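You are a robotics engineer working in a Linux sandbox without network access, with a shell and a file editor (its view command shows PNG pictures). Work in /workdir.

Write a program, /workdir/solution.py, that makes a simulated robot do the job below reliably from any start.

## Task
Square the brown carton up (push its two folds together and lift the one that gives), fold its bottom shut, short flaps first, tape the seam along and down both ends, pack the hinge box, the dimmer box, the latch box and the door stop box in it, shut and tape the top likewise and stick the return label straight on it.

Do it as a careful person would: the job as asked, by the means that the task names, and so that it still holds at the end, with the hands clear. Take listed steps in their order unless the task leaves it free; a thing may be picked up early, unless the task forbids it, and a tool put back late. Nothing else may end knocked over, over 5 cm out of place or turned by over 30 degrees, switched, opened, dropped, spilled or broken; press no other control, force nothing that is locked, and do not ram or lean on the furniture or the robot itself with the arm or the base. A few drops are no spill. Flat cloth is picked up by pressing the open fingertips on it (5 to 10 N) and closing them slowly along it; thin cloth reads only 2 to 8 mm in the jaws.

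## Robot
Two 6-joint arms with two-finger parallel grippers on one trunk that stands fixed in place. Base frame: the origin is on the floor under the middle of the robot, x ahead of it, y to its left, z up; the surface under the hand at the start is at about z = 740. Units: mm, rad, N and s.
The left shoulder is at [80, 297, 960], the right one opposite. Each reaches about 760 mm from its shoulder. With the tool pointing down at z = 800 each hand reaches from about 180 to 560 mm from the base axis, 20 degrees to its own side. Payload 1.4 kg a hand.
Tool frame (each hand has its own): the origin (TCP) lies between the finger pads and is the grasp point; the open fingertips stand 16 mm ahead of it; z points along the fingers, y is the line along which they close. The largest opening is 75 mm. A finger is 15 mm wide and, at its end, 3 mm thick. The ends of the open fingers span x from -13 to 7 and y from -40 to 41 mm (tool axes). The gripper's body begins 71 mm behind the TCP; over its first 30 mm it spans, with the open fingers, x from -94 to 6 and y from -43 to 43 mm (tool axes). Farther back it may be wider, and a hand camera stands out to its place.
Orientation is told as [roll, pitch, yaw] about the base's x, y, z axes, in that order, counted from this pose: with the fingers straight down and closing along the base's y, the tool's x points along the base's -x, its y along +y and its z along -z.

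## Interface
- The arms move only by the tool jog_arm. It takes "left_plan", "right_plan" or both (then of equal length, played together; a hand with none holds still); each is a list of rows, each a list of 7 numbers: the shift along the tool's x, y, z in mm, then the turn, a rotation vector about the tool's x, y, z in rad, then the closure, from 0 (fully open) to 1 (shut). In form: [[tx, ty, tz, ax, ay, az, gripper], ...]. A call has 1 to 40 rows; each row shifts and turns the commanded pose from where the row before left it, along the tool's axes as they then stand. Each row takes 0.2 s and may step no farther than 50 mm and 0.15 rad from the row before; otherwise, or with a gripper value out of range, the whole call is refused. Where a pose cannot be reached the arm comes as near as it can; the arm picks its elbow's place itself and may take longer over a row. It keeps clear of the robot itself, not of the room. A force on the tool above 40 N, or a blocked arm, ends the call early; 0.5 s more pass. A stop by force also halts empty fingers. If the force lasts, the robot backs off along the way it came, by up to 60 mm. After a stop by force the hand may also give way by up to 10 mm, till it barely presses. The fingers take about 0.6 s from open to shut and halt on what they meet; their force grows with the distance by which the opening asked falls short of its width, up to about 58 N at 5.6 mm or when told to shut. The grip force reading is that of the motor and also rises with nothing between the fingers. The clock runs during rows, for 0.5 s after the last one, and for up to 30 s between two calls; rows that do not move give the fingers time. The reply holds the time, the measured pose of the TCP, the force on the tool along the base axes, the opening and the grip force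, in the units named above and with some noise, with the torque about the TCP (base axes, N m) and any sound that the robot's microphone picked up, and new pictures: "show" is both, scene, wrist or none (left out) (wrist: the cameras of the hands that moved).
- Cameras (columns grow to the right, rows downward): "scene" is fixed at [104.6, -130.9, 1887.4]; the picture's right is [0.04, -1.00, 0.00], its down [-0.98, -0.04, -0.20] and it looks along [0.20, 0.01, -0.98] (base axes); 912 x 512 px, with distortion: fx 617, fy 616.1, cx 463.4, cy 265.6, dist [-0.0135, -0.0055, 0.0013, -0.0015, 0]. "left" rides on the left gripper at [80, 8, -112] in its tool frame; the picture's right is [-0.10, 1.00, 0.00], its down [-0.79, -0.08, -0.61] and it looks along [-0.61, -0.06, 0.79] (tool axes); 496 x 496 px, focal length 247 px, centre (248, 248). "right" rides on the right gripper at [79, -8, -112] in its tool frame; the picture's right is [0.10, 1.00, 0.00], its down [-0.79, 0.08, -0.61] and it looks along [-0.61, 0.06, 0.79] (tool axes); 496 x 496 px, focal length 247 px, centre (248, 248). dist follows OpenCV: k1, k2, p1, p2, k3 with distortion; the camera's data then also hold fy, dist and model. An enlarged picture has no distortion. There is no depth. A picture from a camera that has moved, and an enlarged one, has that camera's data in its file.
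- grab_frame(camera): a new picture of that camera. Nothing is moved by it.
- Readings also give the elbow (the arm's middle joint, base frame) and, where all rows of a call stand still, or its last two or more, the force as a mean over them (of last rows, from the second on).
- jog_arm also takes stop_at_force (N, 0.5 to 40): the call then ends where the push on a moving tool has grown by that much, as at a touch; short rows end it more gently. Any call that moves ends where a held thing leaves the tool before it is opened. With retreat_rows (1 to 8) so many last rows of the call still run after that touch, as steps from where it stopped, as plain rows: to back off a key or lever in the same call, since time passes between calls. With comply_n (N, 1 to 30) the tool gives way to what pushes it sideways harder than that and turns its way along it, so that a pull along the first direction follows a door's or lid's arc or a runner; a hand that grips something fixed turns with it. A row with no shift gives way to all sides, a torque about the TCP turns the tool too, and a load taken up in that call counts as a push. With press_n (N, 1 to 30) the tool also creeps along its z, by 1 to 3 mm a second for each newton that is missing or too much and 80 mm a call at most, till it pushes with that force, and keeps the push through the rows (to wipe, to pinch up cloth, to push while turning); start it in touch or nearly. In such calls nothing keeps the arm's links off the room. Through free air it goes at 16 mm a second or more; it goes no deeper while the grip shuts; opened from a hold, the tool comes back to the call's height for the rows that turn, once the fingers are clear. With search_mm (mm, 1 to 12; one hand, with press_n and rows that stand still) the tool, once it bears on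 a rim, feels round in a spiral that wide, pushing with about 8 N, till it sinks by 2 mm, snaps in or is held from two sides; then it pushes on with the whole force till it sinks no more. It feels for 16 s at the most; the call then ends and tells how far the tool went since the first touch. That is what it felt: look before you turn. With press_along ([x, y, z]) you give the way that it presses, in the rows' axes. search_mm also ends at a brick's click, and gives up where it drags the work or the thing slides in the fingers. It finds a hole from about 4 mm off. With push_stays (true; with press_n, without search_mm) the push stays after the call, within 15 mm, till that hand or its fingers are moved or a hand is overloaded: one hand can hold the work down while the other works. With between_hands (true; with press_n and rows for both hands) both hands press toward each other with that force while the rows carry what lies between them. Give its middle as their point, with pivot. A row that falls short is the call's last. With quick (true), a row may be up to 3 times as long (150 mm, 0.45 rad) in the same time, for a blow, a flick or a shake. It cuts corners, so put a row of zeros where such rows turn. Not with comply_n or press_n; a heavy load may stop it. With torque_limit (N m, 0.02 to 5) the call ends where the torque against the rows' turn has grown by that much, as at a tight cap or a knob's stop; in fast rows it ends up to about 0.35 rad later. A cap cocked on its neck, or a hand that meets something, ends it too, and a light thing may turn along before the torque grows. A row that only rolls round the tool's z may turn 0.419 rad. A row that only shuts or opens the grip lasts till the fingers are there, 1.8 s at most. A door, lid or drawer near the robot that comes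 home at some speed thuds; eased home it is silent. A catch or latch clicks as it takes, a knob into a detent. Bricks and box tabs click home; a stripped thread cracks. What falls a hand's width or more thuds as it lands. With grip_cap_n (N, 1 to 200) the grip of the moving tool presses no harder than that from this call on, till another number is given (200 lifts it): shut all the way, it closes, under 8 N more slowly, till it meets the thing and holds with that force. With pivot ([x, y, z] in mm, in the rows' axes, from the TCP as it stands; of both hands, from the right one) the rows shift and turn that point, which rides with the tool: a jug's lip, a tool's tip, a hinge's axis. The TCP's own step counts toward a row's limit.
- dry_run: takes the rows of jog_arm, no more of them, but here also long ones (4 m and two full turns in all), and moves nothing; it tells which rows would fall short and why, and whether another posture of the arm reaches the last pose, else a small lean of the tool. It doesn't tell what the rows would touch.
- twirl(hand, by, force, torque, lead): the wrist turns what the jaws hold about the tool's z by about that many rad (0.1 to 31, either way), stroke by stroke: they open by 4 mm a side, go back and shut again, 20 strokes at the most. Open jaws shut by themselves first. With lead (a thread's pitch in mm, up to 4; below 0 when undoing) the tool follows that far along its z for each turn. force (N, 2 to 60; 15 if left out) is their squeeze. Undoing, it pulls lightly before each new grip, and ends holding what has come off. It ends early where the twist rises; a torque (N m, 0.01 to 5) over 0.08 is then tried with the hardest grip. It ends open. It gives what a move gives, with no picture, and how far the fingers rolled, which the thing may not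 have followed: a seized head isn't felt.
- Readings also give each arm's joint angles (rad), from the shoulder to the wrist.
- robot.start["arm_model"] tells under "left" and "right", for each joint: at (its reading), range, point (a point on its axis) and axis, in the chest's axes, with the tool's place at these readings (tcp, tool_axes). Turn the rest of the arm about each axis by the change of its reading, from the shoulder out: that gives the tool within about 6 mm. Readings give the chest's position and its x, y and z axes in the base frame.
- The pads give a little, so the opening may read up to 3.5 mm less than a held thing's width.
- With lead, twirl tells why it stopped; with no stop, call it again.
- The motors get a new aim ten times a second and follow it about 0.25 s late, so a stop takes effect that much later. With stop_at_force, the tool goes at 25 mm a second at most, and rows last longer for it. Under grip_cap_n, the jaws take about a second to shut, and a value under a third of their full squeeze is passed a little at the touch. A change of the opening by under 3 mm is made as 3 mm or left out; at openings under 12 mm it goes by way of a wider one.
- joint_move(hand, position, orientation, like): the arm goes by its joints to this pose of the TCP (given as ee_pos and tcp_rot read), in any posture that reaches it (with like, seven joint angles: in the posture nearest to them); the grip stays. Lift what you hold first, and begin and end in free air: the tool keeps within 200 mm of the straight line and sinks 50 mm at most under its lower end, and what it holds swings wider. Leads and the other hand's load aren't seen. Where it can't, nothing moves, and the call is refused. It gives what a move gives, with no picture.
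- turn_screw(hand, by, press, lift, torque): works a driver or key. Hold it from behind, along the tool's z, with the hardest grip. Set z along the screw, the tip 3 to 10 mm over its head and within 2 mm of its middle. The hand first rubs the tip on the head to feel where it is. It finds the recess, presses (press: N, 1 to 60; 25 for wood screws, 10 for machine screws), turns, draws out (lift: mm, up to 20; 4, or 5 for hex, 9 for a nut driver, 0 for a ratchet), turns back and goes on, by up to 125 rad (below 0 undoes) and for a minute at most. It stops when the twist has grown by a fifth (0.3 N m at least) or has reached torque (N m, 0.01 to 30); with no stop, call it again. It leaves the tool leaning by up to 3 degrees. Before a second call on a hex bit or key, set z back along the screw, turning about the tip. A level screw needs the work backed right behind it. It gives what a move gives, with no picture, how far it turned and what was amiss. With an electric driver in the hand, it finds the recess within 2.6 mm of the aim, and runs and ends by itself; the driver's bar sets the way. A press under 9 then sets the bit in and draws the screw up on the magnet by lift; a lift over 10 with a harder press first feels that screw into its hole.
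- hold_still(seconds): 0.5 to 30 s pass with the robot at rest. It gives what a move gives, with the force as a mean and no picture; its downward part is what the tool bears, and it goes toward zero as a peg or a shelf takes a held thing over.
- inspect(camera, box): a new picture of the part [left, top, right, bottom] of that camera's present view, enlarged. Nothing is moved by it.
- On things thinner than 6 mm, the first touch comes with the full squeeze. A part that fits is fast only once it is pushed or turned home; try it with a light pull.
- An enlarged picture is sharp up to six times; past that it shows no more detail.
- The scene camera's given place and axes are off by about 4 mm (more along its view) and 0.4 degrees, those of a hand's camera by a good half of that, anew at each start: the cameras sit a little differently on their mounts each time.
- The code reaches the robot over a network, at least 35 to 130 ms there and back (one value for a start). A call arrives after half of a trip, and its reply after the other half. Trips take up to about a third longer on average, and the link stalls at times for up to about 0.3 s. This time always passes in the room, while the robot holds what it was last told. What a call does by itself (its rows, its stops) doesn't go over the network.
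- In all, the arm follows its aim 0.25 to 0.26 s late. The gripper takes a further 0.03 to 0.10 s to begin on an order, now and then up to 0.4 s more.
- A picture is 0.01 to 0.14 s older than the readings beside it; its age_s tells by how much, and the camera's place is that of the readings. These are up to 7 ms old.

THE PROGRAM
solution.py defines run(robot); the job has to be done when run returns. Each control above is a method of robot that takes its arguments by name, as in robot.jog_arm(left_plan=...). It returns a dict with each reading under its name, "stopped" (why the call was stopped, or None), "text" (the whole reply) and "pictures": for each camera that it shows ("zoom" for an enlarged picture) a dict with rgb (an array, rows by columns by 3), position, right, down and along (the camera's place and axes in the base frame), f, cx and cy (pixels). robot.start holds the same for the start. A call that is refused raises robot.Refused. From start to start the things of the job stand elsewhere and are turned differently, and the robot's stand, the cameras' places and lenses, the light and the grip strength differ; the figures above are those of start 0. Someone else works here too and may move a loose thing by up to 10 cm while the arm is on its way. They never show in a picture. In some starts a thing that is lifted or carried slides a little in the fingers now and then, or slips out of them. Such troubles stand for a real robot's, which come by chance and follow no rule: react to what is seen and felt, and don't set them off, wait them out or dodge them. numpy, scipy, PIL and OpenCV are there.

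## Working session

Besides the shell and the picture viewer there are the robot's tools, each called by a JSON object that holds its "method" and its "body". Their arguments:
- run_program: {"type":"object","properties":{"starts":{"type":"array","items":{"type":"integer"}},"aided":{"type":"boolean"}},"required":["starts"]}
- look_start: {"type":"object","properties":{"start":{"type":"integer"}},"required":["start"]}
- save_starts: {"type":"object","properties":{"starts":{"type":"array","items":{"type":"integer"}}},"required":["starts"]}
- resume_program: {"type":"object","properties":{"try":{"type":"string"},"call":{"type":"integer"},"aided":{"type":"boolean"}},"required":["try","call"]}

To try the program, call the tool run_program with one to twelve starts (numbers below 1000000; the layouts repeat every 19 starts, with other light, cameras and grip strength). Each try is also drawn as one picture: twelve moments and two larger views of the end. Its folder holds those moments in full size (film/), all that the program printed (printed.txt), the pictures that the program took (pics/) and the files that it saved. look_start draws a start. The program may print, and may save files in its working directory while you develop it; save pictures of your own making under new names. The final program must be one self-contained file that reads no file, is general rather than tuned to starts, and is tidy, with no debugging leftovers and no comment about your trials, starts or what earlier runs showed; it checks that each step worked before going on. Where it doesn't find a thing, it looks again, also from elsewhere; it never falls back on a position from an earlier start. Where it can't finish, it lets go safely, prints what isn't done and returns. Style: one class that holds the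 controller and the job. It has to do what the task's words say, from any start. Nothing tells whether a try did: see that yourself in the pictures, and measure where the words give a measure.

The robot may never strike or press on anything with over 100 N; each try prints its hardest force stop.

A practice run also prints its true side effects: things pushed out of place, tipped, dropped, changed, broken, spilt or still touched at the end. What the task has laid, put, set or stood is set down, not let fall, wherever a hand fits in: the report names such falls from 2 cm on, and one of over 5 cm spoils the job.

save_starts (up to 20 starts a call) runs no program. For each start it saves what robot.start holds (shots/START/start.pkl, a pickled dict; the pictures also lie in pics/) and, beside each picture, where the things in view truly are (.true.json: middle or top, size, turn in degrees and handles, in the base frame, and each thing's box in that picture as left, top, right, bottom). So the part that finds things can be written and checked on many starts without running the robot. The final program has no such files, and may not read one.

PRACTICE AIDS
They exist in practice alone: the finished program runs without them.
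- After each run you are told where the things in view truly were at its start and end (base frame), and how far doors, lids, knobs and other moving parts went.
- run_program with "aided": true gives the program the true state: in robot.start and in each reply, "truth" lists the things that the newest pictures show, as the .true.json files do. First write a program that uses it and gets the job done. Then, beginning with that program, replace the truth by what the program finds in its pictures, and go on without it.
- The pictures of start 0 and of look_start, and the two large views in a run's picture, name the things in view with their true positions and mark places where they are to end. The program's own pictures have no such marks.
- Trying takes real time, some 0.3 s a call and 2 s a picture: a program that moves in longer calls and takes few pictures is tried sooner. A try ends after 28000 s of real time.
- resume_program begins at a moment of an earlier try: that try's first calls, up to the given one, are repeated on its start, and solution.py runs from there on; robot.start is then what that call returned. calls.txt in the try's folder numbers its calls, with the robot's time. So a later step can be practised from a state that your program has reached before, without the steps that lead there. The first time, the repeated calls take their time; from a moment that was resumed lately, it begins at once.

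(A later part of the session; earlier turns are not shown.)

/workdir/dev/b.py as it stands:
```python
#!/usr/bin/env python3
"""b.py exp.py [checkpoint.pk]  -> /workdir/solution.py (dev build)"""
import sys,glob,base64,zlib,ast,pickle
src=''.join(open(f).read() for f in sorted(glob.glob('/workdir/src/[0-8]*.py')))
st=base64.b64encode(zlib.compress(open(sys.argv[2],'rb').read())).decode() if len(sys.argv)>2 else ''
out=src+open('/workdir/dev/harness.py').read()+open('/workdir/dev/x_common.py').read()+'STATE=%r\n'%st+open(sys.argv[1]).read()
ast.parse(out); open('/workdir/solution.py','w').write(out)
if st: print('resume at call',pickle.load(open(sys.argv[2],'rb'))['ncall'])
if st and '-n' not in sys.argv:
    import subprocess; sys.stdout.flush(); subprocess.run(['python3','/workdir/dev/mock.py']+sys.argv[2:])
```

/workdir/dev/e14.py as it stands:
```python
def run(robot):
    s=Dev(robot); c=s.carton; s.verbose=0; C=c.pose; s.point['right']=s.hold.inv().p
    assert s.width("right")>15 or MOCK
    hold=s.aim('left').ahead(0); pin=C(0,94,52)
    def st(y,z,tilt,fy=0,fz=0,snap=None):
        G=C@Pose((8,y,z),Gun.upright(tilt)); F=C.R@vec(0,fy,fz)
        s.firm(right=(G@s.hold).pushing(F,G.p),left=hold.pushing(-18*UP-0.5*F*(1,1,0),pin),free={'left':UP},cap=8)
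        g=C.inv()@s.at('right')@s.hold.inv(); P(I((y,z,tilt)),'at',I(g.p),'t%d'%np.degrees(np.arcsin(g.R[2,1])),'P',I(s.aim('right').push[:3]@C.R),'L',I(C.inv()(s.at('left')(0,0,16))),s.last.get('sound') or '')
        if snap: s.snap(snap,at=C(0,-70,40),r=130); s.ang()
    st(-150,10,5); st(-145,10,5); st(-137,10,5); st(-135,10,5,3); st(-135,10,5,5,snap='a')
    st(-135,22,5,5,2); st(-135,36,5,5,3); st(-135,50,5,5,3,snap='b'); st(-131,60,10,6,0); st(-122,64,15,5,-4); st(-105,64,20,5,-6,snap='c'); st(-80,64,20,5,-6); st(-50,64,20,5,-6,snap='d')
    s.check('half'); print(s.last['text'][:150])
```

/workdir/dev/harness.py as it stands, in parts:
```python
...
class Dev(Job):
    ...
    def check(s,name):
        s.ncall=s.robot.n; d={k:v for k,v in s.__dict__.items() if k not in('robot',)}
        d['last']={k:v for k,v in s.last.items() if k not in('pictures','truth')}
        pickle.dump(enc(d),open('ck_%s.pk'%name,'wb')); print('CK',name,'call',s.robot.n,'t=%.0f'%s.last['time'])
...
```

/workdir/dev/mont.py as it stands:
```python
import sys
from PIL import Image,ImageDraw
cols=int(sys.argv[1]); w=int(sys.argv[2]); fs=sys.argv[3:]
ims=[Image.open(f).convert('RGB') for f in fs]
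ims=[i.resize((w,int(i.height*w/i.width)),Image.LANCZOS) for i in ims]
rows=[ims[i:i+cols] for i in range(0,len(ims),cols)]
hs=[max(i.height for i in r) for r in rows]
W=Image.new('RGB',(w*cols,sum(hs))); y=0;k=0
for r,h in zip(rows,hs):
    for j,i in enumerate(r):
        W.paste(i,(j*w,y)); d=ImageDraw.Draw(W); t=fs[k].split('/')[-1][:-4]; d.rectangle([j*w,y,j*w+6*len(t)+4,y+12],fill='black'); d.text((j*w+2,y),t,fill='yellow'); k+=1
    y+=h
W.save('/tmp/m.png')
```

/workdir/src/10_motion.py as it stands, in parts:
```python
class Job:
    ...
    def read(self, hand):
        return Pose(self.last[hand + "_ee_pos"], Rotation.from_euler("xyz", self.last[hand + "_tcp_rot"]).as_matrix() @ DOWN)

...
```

{"method": "resume_program", "body": {"try": "050_start8", "call": 230, "aided": true}}

```text
start 8: the program ran to its end; ended at 278 s after 17 calls; force stops 0; side effects: returns back bottom is still touched; returns front bottom is still touched; returns gun is still touched; picture: runs/052_start8/film.png
truly, at the start (base frame, mm): brown carton middle [353.0, 120.0, 742.0], turned -89.0 degrees; hinge box middle [352.0, 436.0, 754.0], turned -103.0 degrees; brown carton inside top [308.0, 119.0, 828.0], turned -89.0 degrees; dimmer box middle [543.0, 418.0, 759.0], turned -9.0 degrees; latch box middle [405.0, 316.0, 756.0], turned 115.0 degrees; door stop box middle [550.0, 297.0, 757.0], turned -1.0 degrees; return label middle [464.0, -403.0, 815.0], turned -89.0 degrees; brown carton back bottom flap middle [262.0, -52.0, 752.0], turned to 0.0 degrees (shut 90.0, open 0.0); brown carton back wall middle [356.0, -50.0, 752.0], turned to 178.0 degrees (shut 90.0, open 0.0); brown carton front bottom flap middle [259.0, 118.0, 742.0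], turned to 0.0 degrees (shut 90.0, open 0.0); brown carton left bottom flap middle [262.0, 153.0, 749.0], turned to 0.0 degrees (shut 90.0, open 0.0); brown carton back top flap middle [450.0, -48.0, 752.0], turned to 0.0 degrees (shut 90.0, open 0.0); brown carton left wall middle [352.0, 155.0, 749.0], turned to 2.0 degrees (shut 90.0, open 0.0); brown carton front top flap middle [447.0, 122.0, 742.0], turned to 0.0 degrees (shut 90.0, open 0.0); brown carton left top flap middle [442.0, 157.0, 749.0], turned to 0.0 degrees (shut 90.0, open 0.0); red tape gun middle [379.0, -271.0, 769.0], turned 3.0 degrees
truly, at the end (base frame, mm): brown carton middle [345.0, -67.0, 876.0], turned -54.0 degrees; hinge box middle [352.0, 436.0, 754.0], turned -103.0 degrees; brown carton inside top [415.0, -16.0, 921.0], turned -54.0 degrees; dimmer box middle [543.0, 418.0, 759.0], turned -9.0 degrees; latch box middle [405.0, 316.0, 756.0], turned 115.0 degrees; door stop box middle [550.0, 297.0, 757.0], turned -1.0 degrees; return label middle [464.0, -403.0, 815.0], turned -89.0 degrees; brown carton left bottom flap middle [369.0, 44.0, 923.0], turned to 90.0 degrees (shut 90.0, open 0.0); brown carton left wall middle [345.0, 80.0, 876.0], turned to 87.8 degrees (shut 90.0, open 0.0); red tape gun middle [461.0, -68.0, 1091.0], turned -41.0 degrees; brown carton front bottom flap middle [380.0, -41.0, 927.0], turned to 90.3 degrees (shut 90.0, open 0.0); brown carton back bottom flap middle [454.0, 5.0, 927.0], turned to 90.3 degrees (shut 90.0, open 0.0); brown carton back wall middle [489.0, 30.0, 876.0], turned to 92.2 degrees (shut 90.0, open 0.0); brown carton left top flap middle [345.0, 80.0, 787.0], turned to -0.0 degrees (shut 90.0, open 0.0); brown carton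 right bottom flap middle [465.0, -81.0, 923.0], turned to 90.0 degrees (shut 90.0, open 0.0); brown carton front top flap middle [346.0, -66.0, 783.0], turned to 1.7 degrees (shut 90.0, open 0.0)
truly, parts that move: brown carton back bottom flap turns from 90 (shut) to 0 (open) degrees: 0 at the start, 0 to 90.3 on the way, 90.3 at the end; brown carton back wall turns from 90 (shut) to 0 (open) degrees: 178 at the start, 92.2 to 178 on the way, 92.2 at the end; brown carton front bottom flap turns from 90 (shut) to 0 (open) degrees: 0 at the start, 0 to 90.3 on the way, 90.3 at the end; brown carton left bottom flap turns from 90 (shut) to 0 (open) degrees: 0 at the start, 0 to 90 on the way, 90 at the end; brown carton back top flap turns from 90 (shut) to 0 (open) degrees: 0 at the start, 0 to 0 on the way, 0 at the end; brown carton left wall turns from 90 (shut) to 0 (open) degrees: 2 at the start, 2 to 87.8 on the way, 87.8 at the end; brown carton front top flap turns from 90 (shut) to 0 (open) degrees: 0 at the start, 0 to 1.7 on the way, 1.7 at the end; brown carton left top flap turns from 90 (shut) to 0 (open) degrees: 0 at the start, 0 to 0 on the way, -0 at the end
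(-150,10,5) at (-2,-147,5) t4 P (0,0,0) L (0,95,49) 
(-145,10,5) at (3,-143,6) t4 P (1,0,-1) L (0,95,49) 
(-137,10,5) at (6,-136,4) t4 P (2,0,-1) L (1,95,49) 
(-135,10,5) at (6,-131,7) t4 P (1,3,0) L (0,94,50) 
(-135,10,5) at (6,-129,7) t3 P (1,5,0) L (1,93,51) 
    Bbf=90 fbf=90 lbf=90 lw=87 rbf=90 (345,-67,876) -54.0
(-135,22,5) at (16,-130,31) t4 P (1,4,2) L (1,93,50) 
(-135,36,5) at (18,-130,49) t4 P (1,4,3) L (1,93,51) 
(-135,50,5) at (21,-122,66) t3 P (1,4,2) L (1,93,51) 
    Bbf=90 fbf=90 lbf=90 lw=87 rbf=90 (345,-67,876) -54.0
(-131,60,10) at (15,-91,69) t5 P (0,4,-2) L (1,93,51) 
(-122,64,15) at (14,-97,67) t11 P (1,1,-7) L (1,93,51) 
(-105,64,20) at (13,-96,66) t18 P (1,0,-9) L (1,93,51) 
    Bbf=90 fbf=90 lbf=90 lw=87 rbf=90 (345,-67,876) -54.0
(-80,64,20) at (10,-90,65) t20 P (0,-1,-9) L (1,93,51) 
(-50,64,20) at (5,-67,65) t22 P (-1,0,-9) L (1,93,51) 
    Bbf=90 fbf=90 lbf=90 lw=87 rbf=90 (345,-67,876) -54.0
CK half call 248 t=278
time: 277.8
left_ee_pos: [356.3, 66.3, 940.8]
left_tcp_rot: [-0.028, -0.722, -0.906]
left_force: [-3.1, 2.8, 14.9]
left_ft_torque: [-0.13, 0.17, -0.02
```

```bash
cd /workdir && python3 dev/mont.py 2 700 runs/052_start8/[a-d].png
```

```text
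(no output)
```

View /tmp/m.png

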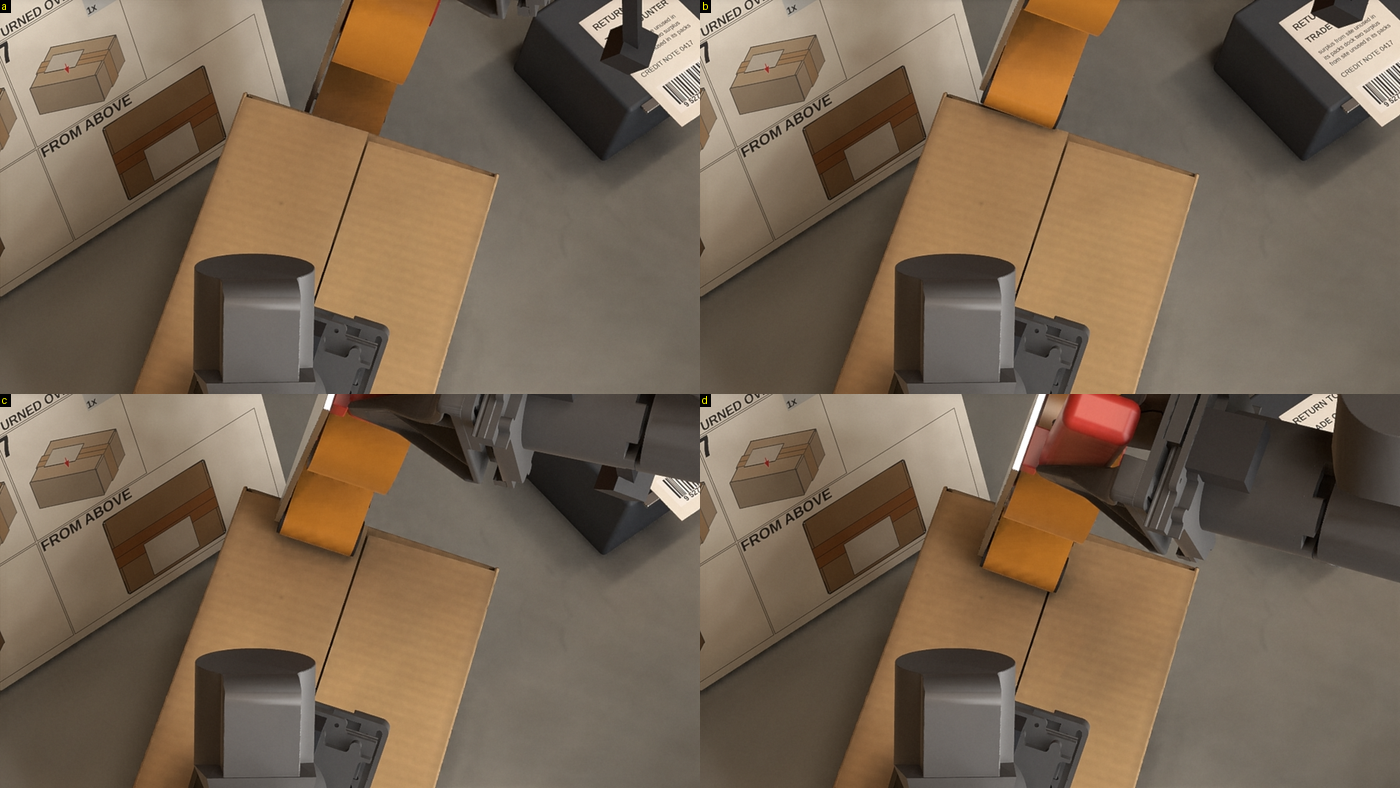

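```bash
cd /workdir && python3 - <<'E'
p='dev/e14.py'; s=open(p).read()
s=s.replace("(8,y,z)","(-9,y,z)").replace("s.verbose=0;","s.verbose=0; s.robot.n-=1;")
s=s[:s.index("    st(-150")]+'''    st(-150,5,5); st(-137,5,5); st(-131,5,5,2); st(-130,5,5,6); st(-130,5,5,7,snap='a')
    st(-130,18,5,7,1); st(-130,32,5,7,1); st(-130,44,5,6,1); st(-130,54,5,4,0,snap='b'); st(-126,62,10,2,-2); st(-118,65,15,2,-5); st(-100,65,20,3,-8); st(-70,65,20,3,-8,snap='c'); st(-35,65,20,3,-8); st(0,65,15,3,-8,snap='d')
    s.check('half')
'''
open(p,'w').write(s)
E
python3 dev/b.py dev/e14.py runs/050_start8/ck_start.pk
```

```text
resume at call 231
mock: 14 s
```

{"method": "resume_program", "body": {"try": "050_start8", "call": 230, "aided": true}}

```text
start 8: the program ran to its end; ended at 280 s after 19 calls; force stops 0; side effects: returns back bottom is still touched; returns front bottom is still touched; returns gun is still touched; picture: runs/053_start8/film.png
truly, at the start (base frame, mm): brown carton middle [353.0, 120.0, 742.0], turned -89.0 degrees; hinge box middle [352.0, 436.0, 754.0], turned -103.0 degrees; brown carton inside top [308.0, 119.0, 828.0], turned -89.0 degrees; dimmer box middle [543.0, 418.0, 759.0], turned -9.0 degrees; latch box middle [405.0, 316.0, 756.0], turned 115.0 degrees; door stop box middle [550.0, 297.0, 757.0], turned -1.0 degrees; return label middle [464.0, -403.0, 815.0], turned -89.0 degrees; brown carton back bottom flap middle [262.0, -52.0, 752.0], turned to 0.0 degrees (shut 90.0, open 0.0); brown carton back wall middle [356.0, -50.0, 752.0], turned to 178.0 degrees (shut 90.0, open 0.0); brown carton front bottom flap middle [259.0, 118.0, 742.0], turned to 0.0 degrees (shut 90.0, open 0.0); brown carton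 left bottom flap middle [262.0, 153.0, 749.0], turned to 0.0 degrees (shut 90.0, open 0.0); brown carton back top flap middle [450.0, -48.0, 752.0], turned to 0.0 degrees (shut 90.0, open 0.0); brown carton left wall middle [352.0, 155.0, 749.0], turned to 2.0 degrees (shut 90.0, open 0.0); brown carton front top flap middle [447.0, 122.0, 742.0], turned to 0.0 degrees (shut 90.0, open 0.0); brown carton left top flap middle [442.0, 157.0, 749.0], turned to 0.0 degrees (shut 90.0, open 0.0); red tape gun middle [379.0, -271.0, 769.0], turned 3.0 degrees
truly, at the end (base frame, mm): brown carton middle [336.0, -52.0, 889.0], turned -54.0 degrees; hinge box middle [352.0, 436.0, 754.0], turned -103.0 degrees; brown carton inside top [404.0, 3.0, 933.0], turned -54.0 degrees; dimmer box middle [543.0, 418.0, 759.0], turned -9.0 degrees; latch box middle [405.0, 316.0, 756.0], turned 115.0 degrees; door stop box middle [550.0, 297.0, 757.0], turned -1.0 degrees; return label middle [464.0, -403.0, 815.0], turned -89.0 degrees; brown carton left bottom flap middle [358.0, 64.0, 926.0], turned to 90.0 degrees (shut 90.0, open 0.0); brown carton left wall middle [337.0, 95.0, 875.0], turned to 87.9 degrees (shut 90.0, open 0.0); red tape gun middle [443.0, -97.0, 1087.0], turned -58.0 degrees; brown carton front bottom flap middle [368.0, -22.0, 939.0], turned to 90.3 degrees (shut 90.0, open 0.0); brown carton back bottom flap middle [442.0, 25.0, 940.0], turned to 90.3 degrees (shut 90.0, open 0.0); brown carton back wall middle [480.0, 45.0, 889.0], turned to 92.1 degrees (shut 90.0, open 0.0); brown carton left top flap middle [343.0, 86.0, 786.0], turned to -0.0 degrees (shut 90.0, open 0.0); brown carton right bottom flap middle [452.0, -61.0, 945.0], turned to 90.0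 degrees (shut 90.0, open 0.0); brown carton front top flap middle [343.0, -61.0, 796.0], turned to 0.8 degrees (shut 90.0, open 0.0)
truly, parts that move: brown carton back bottom flap turns from 90 (shut) to 0 (open) degrees: 0 at the start, 0 to 90.3 on the way, 90.3 at the end; brown carton back wall turns from 90 (shut) to 0 (open) degrees: 178 at the start, 92.1 to 178 on the way, 92.1 at the end; brown carton front bottom flap turns from 90 (shut) to 0 (open) degrees: 0 at the start, 0 to 90.3 on the way, 90.3 at the end; brown carton left bottom flap turns from 90 (shut) to 0 (open) degrees: 0 at the start, 0 to 90 on the way, 90 at the end; brown carton back top flap turns from 90 (shut) to 0 (open) degrees: 0 at the start, 0 to 0 on the way, 0 at the end; brown carton left wall turns from 90 (shut) to 0 (open) degrees: 2 at the start, 2 to 87.9 on the way, 87.9 at the end; brown carton front top flap turns from 90 (shut) to 0 (open) degrees: 0 at the start, 0 to 1.6 on the way, 0.8 at the end; brown carton left top flap turns from 90 (shut) to 0 (open) degrees: 0 at the start, 0 to 0 on the way, -0 at the end
(-150,5,5) at (-19,-146,-5) t3 P (0,0,0) L (0,95,49) 
(-137,5,5) at (-13,-136,3) t4 P (1,0,0) L (0,95,49) 
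(-131,5,5) at (-13,-130,0) t4 P (1,2,0) L (0,94,49) 
(-130,5,5) at (-12,-125,2) t4 P (1,6,0) L (1,93,51) 
(-130,5,5) at (-12,-125,2) t3 P (1,7,0) L (1,93,51) 
    Bbf=90 fbf=90 lbf=90 lw=87 rbf=90 (345,-67,876) -54.0
(-130,18,5) at (-7,-126,19) t4 P (1,7,1) L (1,93,51) 
(-130,32,5) at (-7,-126,32) t4 P (1,6,1) L (1,93,51) 
(-130,44,5) at (-7,-127,45) t4 P (1,5,2) L (1,93,51) 
(-130,54,5) at (-12,-128,52) t4 P (0,3,1) L (1,93,51) 
    Bbf=90 fbf=90 lbf=90 lw=87 rbf=90 (345,-67,876) -54.0
(-126,62,10) at (-18,-129,51) t9 P (1,1,-1) L (1,94,50) 
(-118,65,15) at (-35,-126,35) t14 P (1,1,-4) L (1,94,50) 
(-100,65,20) at (-42,-121,32) t21 P (1,3,-5) L (1,93,50) 
(-70,65,20) at (-42,-110,38) t24 P (2,4,-3) L (2,97,50) 
    Bbf=90 fbf=90 lbf=90 lw=87 rbf=90 (344,-64,879) -54.0
(-35,65,20) at (-38,-94,54) t27 P (2,6,-2) L (1,107,48) 
(0,65,15) at (-31,-80,63) t26 P (3,8,-3) L (2,111,49) 
    Bbf=90 fbf=90 lbf=90 lw=87 rbf=90 (336,-52,889) -54.0
CK half call 249 t=280
```

```bash
cd /workdir && python3 dev/mont.py 2 700 runs/053_start8/[a-d].png
```

```text
(no output)
```

View /tmp/m.png

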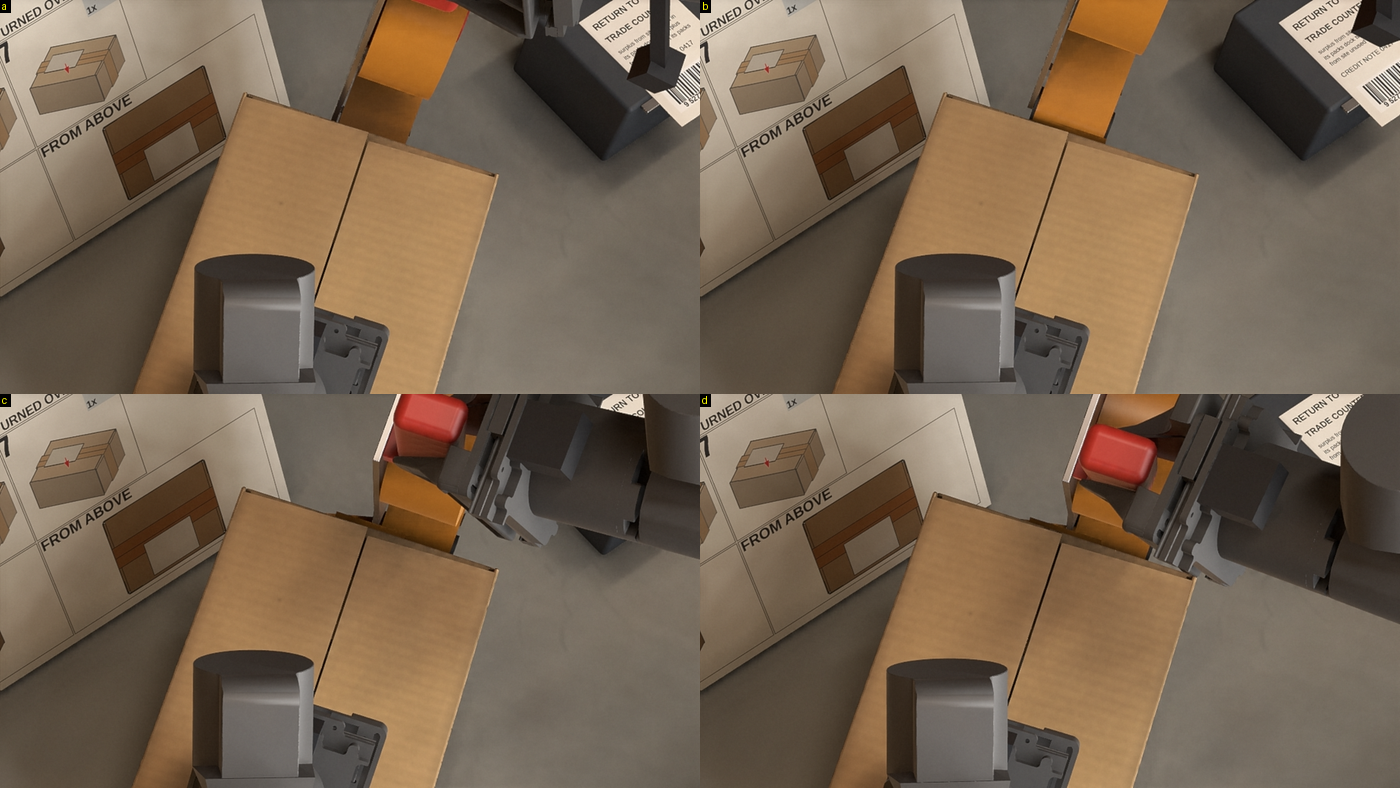

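```bash
cd /workdir && ls . src dev && wc -l src/* && cat dev/e14.py && cat dev/harness.py dev/x_common.py
```

```text
.:
dev
pics
runs
shots
solution.py
src
start0

dev:
b.py
b.sh
ba.py
ba2.py
ba3.py
base.py
e1.py
e10.py
e11.py
e12.py
e13.py
e14.py
e2.py
e3.py
e4.py
e5.py
e6.py
e7.py
e8.py
e9.py
ft.py
harness.py
kin.py
lib.py
mock.py
mont.py
tools.py
x_common.py

src:
00_geometry.py
05_space.py
10_motion.py
12_planning.py
20_calibration.py
40_turning.py
45_folding.py
50_taping.py
  217 src/00_geometry.py
  107 src/05_space.py
  170 src/10_motion.py
  112 src/12_planning.py
  128 src/20_calibration.py
   40 src/40_turning.py
  151 src/45_folding.py
   24 src/50_taping.py
  949 total
def run(robot):
    s=Dev(robot); c=s.carton; s.verbose=0; s.robot.n-=1; C=c.pose; s.point['right']=s.hold.inv().p
    assert s.width("right")>15 or MOCK
    hold=s.aim('left').ahead(0); pin=C(0,94,52)
    def st(y,z,tilt,fy=0,fz=0,snap=None):
        G=C@Pose((-9,y,z),Gun.upright(tilt)); F=C.R@vec(0,fy,fz)
        s.firm(right=(G@s.hold).pushing(F,G.p),left=hold.pushing(-18*UP-0.5*F*(1,1,0),pin),free={'left':UP},cap=8)
        g=C.inv()@s.at('right')@s.hold.inv(); P(I((y,z,tilt)),'at',I(g.p),'t%d'%np.degrees(np.arcsin(g.R[2,1])),'P',I(s.aim('right').push[:3]@C.R),'L',I(C.inv()(s.at('left')(0,0,16))),s.last.get('sound') or '')
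        if snap: s.snap(snap,at=C(0,-70,40),r=130); s.ang()
    st(-150,5,5); st(-137,5,5); st(-131,5,5,2); st(-130,5,5,6); st(-130,5,5,7,snap='a')
    st(-130,18,5,7,1); st(-130,32,5,7,1); st(-130,44,5,6,1); st(-130,54,5,4,0,snap='b'); st(-126,62,10,2,-2); st(-118,65,15,2,-5); st(-100,65,20,3,-8); st(-70,65,20,3,-8,snap='c'); st(-35,65,20,3,-8); st(0,65,15,3,-8,snap='d')
    s.check('half')

import json,pickle,base64,zlib,time,traceback
from PIL import Image
np.set_printoptions(precision=1,suppress=True,linewidth=200)
MOCK=False
class Counter:
    def __init__(s,robot,n): s.__dict__.update(r=robot,n=n,start=robot.start,Refused=robot.Refused,truth=robot.start.get('truth'),log=open('log.txt','w'))
    def __getattr__(s,k):
        f=getattr(s.r,k)
        def g(**kw):
            r=f(**kw); s.n+=1
            if r.get('truth'): s.truth=r['truth']
            s.log.write('#%d %s %s | %s\n'%(s.n,k,{a:(len(b) if a.endswith('plan') else b) for a,b in kw.items()},r['text'].replace('\n',' ')[:1500])); s.log.flush()
            if r.get('stopped'): print('  [%d] STOP'%s.n,r['stopped'][:90])
            if 'out of reach' in r['text']: print('  [%d] SHORT'%s.n,r['text'].split('out of reach')[1][:140])
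            return r
        return g
def P(*a): print(*[np.round(v,1) if isinstance(v,(float,np.floating)) else v for v in a])
def I(v): return '('+','.join('%d'%round(x) for x in v)+')'
class Dev(Job):
    def __init__(s,robot):
        s.views=0
        if STATE:
            d=pickle.loads(zlib.decompress(base64.b64decode(STATE)))
            s.__dict__.update(dec(d)); s.robot=Counter(robot,s.ncall); s.last=dict(s.last,**{k:v for k,v in robot.start.items() if k.startswith(('left_','right_','time'))})
            if 'goal' not in s.__dict__: s.goal={h:s.corrected(h,s.sent[h]) for h in HANDS}; s.load={h:None for h in HANDS}
            if 'things' not in s.__dict__: s.things={}; s.carton=None; s.held={h:None for h in HANDS}
            if 'extra' not in s.__dict__: s.extra={h:np.zeros(3) for h in HANDS}; s.point={h:vec(0,0,16) for h in HANDS}
        else: Job.__init__(s,Counter(robot,0))
    def check(s,name):
        s.ncall=s.robot.n; d={k:v for k,v in s.__dict__.items() if k not in('robot',)}
        d['last']={k:v for k,v in s.last.items() if k not in('pictures','truth')}
        pickle.dump(enc(d),open('ck_%s.pk'%name,'wb')); print('CK',name,'call',s.robot.n,'t=%.0f'%s.last['time'])
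    def look(s,camera,box=None):
        v=Job.look(s,camera,box); v.call=s.robot.n
        pickle.dump(enc({k:x for k,x in v.__dict__.items() if k!='rgb'}),open('v%03d.pk'%s.robot.n,'wb')); cv2.imwrite('v%03d.png'%s.robot.n,v.rgb[...,::-1])
        pickle.dump(s.robot.truth,open('t%03d.pk'%s.robot.n,'wb'))
        return v
    def snap(s,name,cam='scene',at=None,r=260):
        box=None
        if at is not None:
            v=s.scene0 if cam=='scene' else s.look(cam); u=v.project(vec(at)); k=r*v.f[0]/norm(vec(at)-v.pose.p); h=vec(k*v.size[0]/v.size[1],k); h=h/max(1,(2*h/v.size).max())
            u=np.clip(u,h,v.size-h); box=[*(u-h),*(u+h)]
        v=s.look(cam,box); Image.fromarray(v.rgb).save(name+'.png'); return v
    def note(s,*a):
        if getattr(s,'verbose',0): s.rep(' '.join(str(np.round(v,1) if not isinstance(v,str) else v) for v in a),end=''); s.look('scene'); s.ang(s.robot.n)
        else: P(*a)
    def choose(s,hand,make,options,blocks,*a,**k):
        t=time.time(); options=list(options); least=k.pop('least',0); o=Job.choose(s,hand,make,options,blocks,*a,least=-999,**k); kk={x:y for x,y in k.items() if x!='what'}; r=s.rate(hand,make(*o),blocks,*a,**kk)
        print('#' if r>=least else '!!',hand,k.get('what'),[round(float(v)) if np.isscalar(v) and not isinstance(v,str) else '.' for v in o],'%.0f (%.1fs)'%(r,time.time()-t))
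        if r<least and not MOCK: raise Failed('no room for %s'%k.get('what'))
        return o
    def need(s,*a):
        if not MOCK: Job.need(*a)
    def T(s): return {t['name'].replace('brown carton ',''):t for t in s.robot.truth or []}
    def ang(s,tag=''):
        T=s.T(); c=T.get('brown carton',{})
        print('  ',tag,' '.join('%s=%d'%(''.join(w[0] for w in k.replace('back','B').split()),t['now']) for k,t in sorted(T.items()) if 'now' in t and abs(t['now'])>2 and k not in('back wall',) and not(k=='right wall' and 'left wall' in T)),I(c.get('centre',[])),c.get('yaw'))
    def rep(s,tag='',hs=HANDS,end='\n'):
        o='%s'%tag
        for h in hs:
            a,c=s.at(h),s.aim(h); o+=' |%s e%s P%s w%.0f'%(h[0],I(a(s.point[h])-c(s.point[h])),I(c.push[:3]),s.width(h))
        print(o,end=end)
    def play(s,plans,**o):
        for h,pl in plans.items():
            m=min(s.room(h,p) for p,g in pl)
            if m<0: print('  !! room',h,round(m,1),'call',s.robot.n+1)
            if m<-8 and not MOCK: raise Failed('out of reach')
        r=Job.play(s,plans,**o)
        with open('k.txt','a') as f:
            for h in plans: f.write(json.dumps([s.robot.n,h,list(inverse(h,s.sent[h])[0]),list(inverse(h,s.read(h))[0]),s.last[h+'_force'],s.last[h+'_ft_torque']])+'\n')
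        return r
def enc(o):
    if isinstance(o,Pose): return ('POSE',o.p,o.R,o.push)
    if isinstance(o,(Block,Carton)): return ('OBJ',type(o).__name__,enc(o.__dict__))
    if isinstance(o,View): return ('VIEW',enc({k:v for k,v in o.__dict__.items() if k!='rgb'}))
    if isinstance(o,dict): return {k:enc(v) for k,v in o.items()}
    if isinstance(o,(list,tuple)): return type(o)(enc(v) for v in o)
    return o
def dec(o):
    if isinstance(o,tuple) and o and isinstance(o[0],str) and o[0]=='OBJ':
        v=object.__new__(globals()[o[1]]); v.__dict__.update(dec(o[2])); return v
    if isinstance(o,tuple) and o and isinstance(o[0],str) and o[0]=='POSE': return Pose(*o[1:])
    if isinstance(o,tuple) and o and isinstance(o[0],str) and o[0]=='VIEW':
        v=View.__new__(View); v.__dict__.update(dec(o[1])); return v
    if isinstance(o,dict): return {k:dec(v) for k,v in o.items()}
    if isinstance(o,(list,tuple)): return type(o)(dec(v) for v in o)
    return o
def flat_frame(T):
    ins=T['inside']; C=rz(ins['yaw']+90); return Pose(vec(*ins['top'][:2],740)+C@vec(44.5,0,0),C)
def tip(P,R): return Pose(P,R).ahead(-16)
def front_frame(T):
    c=T['brown carton']; return Pose(vec(*c['centre'][:2],740),rz(c['yaw']+90))
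def gun_frame(T):
    g=T['red tape gun']; return Pose(g['centre'],rz(g['yaw']))@Pose((141,-52,0))
def lookat(s,h,cam,at,up=(0,0,1)):
    z=unit(vec(at)-vec(cam)); R=axes(z,y=-vec(up)); return Pose(cam,R)@s.mount[h].inv()
def gunR(psi,phi):
    d=vec(cos(psi),sin(psi),0); z=vec(0,0,1)
    u=-z*cos(phi)-d*sin(phi); v=-d*cos(phi)+z*sin(phi)
    return np.column_stack([u,v,np.cross(u,v)])
def clamp(h,K,pitch,gap=0,f=0,t=30):
    s=SIDE[h]; e=vec(cos(pitch),0,-sin(pitch)); n=vec(0,-s,0)
    R=axes(n*cos(t)+e*sin(t),x=n); c=-n*(123.4+gap)
    return (K@Pose(c-R@vec(7,0,16),R)).pushing(K.R@n*f,K(c))
def true_things(s):
    T=s.T()
    for n,t in T.items():
        if n.endswith('box') or n in('red tape gun',): s.things[n]=[Block(Pose(t['centre'],rz(t['yaw'])),t['size'])]
    if 'return label' in T:
        t=T['return label']; s.things['feeder']=[Block(Pose(t['centre'],rz(t['yaw']+90))@Pose((15,0,-37)),(145,120,76))]
    s.things['card']=[Block(Pose((675,42,873),ry(25)),(10,420,300))]
def true_carton(T):
    g=lambda n:vec(T[n]['centre'])
    return Carton(front_frame(T)@Pose((0,-87*cos(T['left wall']['now']),1.75+87*sin(T['left wall']['now'])),ry(-90)),T['left wall']['now'])
import itertools
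def standing(s):
    T={}
    for cam in ('scene','left','right'):
        s.look(cam); T.update(s.T())
        if all(k in T for k in ('left wall','right wall','brown carton','back wall')): break
    g=lambda n:vec(T[n]['centre'])
    if 'left wall' in T and 'right wall' in T: y=g('left wall')-g('right wall'); c=(g('left wall')+g('right wall'))/2; yaw=wrap(heading(y)-90,180)
    else: c=(g('brown carton')+g('back wall'))/2; yaw=wrap(T['brown carton']['yaw']+90,180)
    sq=T['left wall']['now'] if 'left wall' in T else 180-T['back wall']['now']
    s.carton.pose=Pose(c,rz(yaw)); s.carton.square=sq; return s.carton
def tool(h,yaw,pitch,lean,spin):
    k=SIDE[h]; return rz(-k*yaw)@ry(-pitch)@rx(-k*lean)@DOWN@rz(k*spin)
def true_gun(s):
    for cam in ('scene','right','left'):
        s.look(cam)
        if 'red tape gun' in s.T() and not MOCK: s.gun=gun_frame(s.T()); P('gun',s.gun.p,s.gun.yaw()); break
    s.things.pop('red tape gun',None); s.things['gun']=Gun.blocks(s.gun)
```

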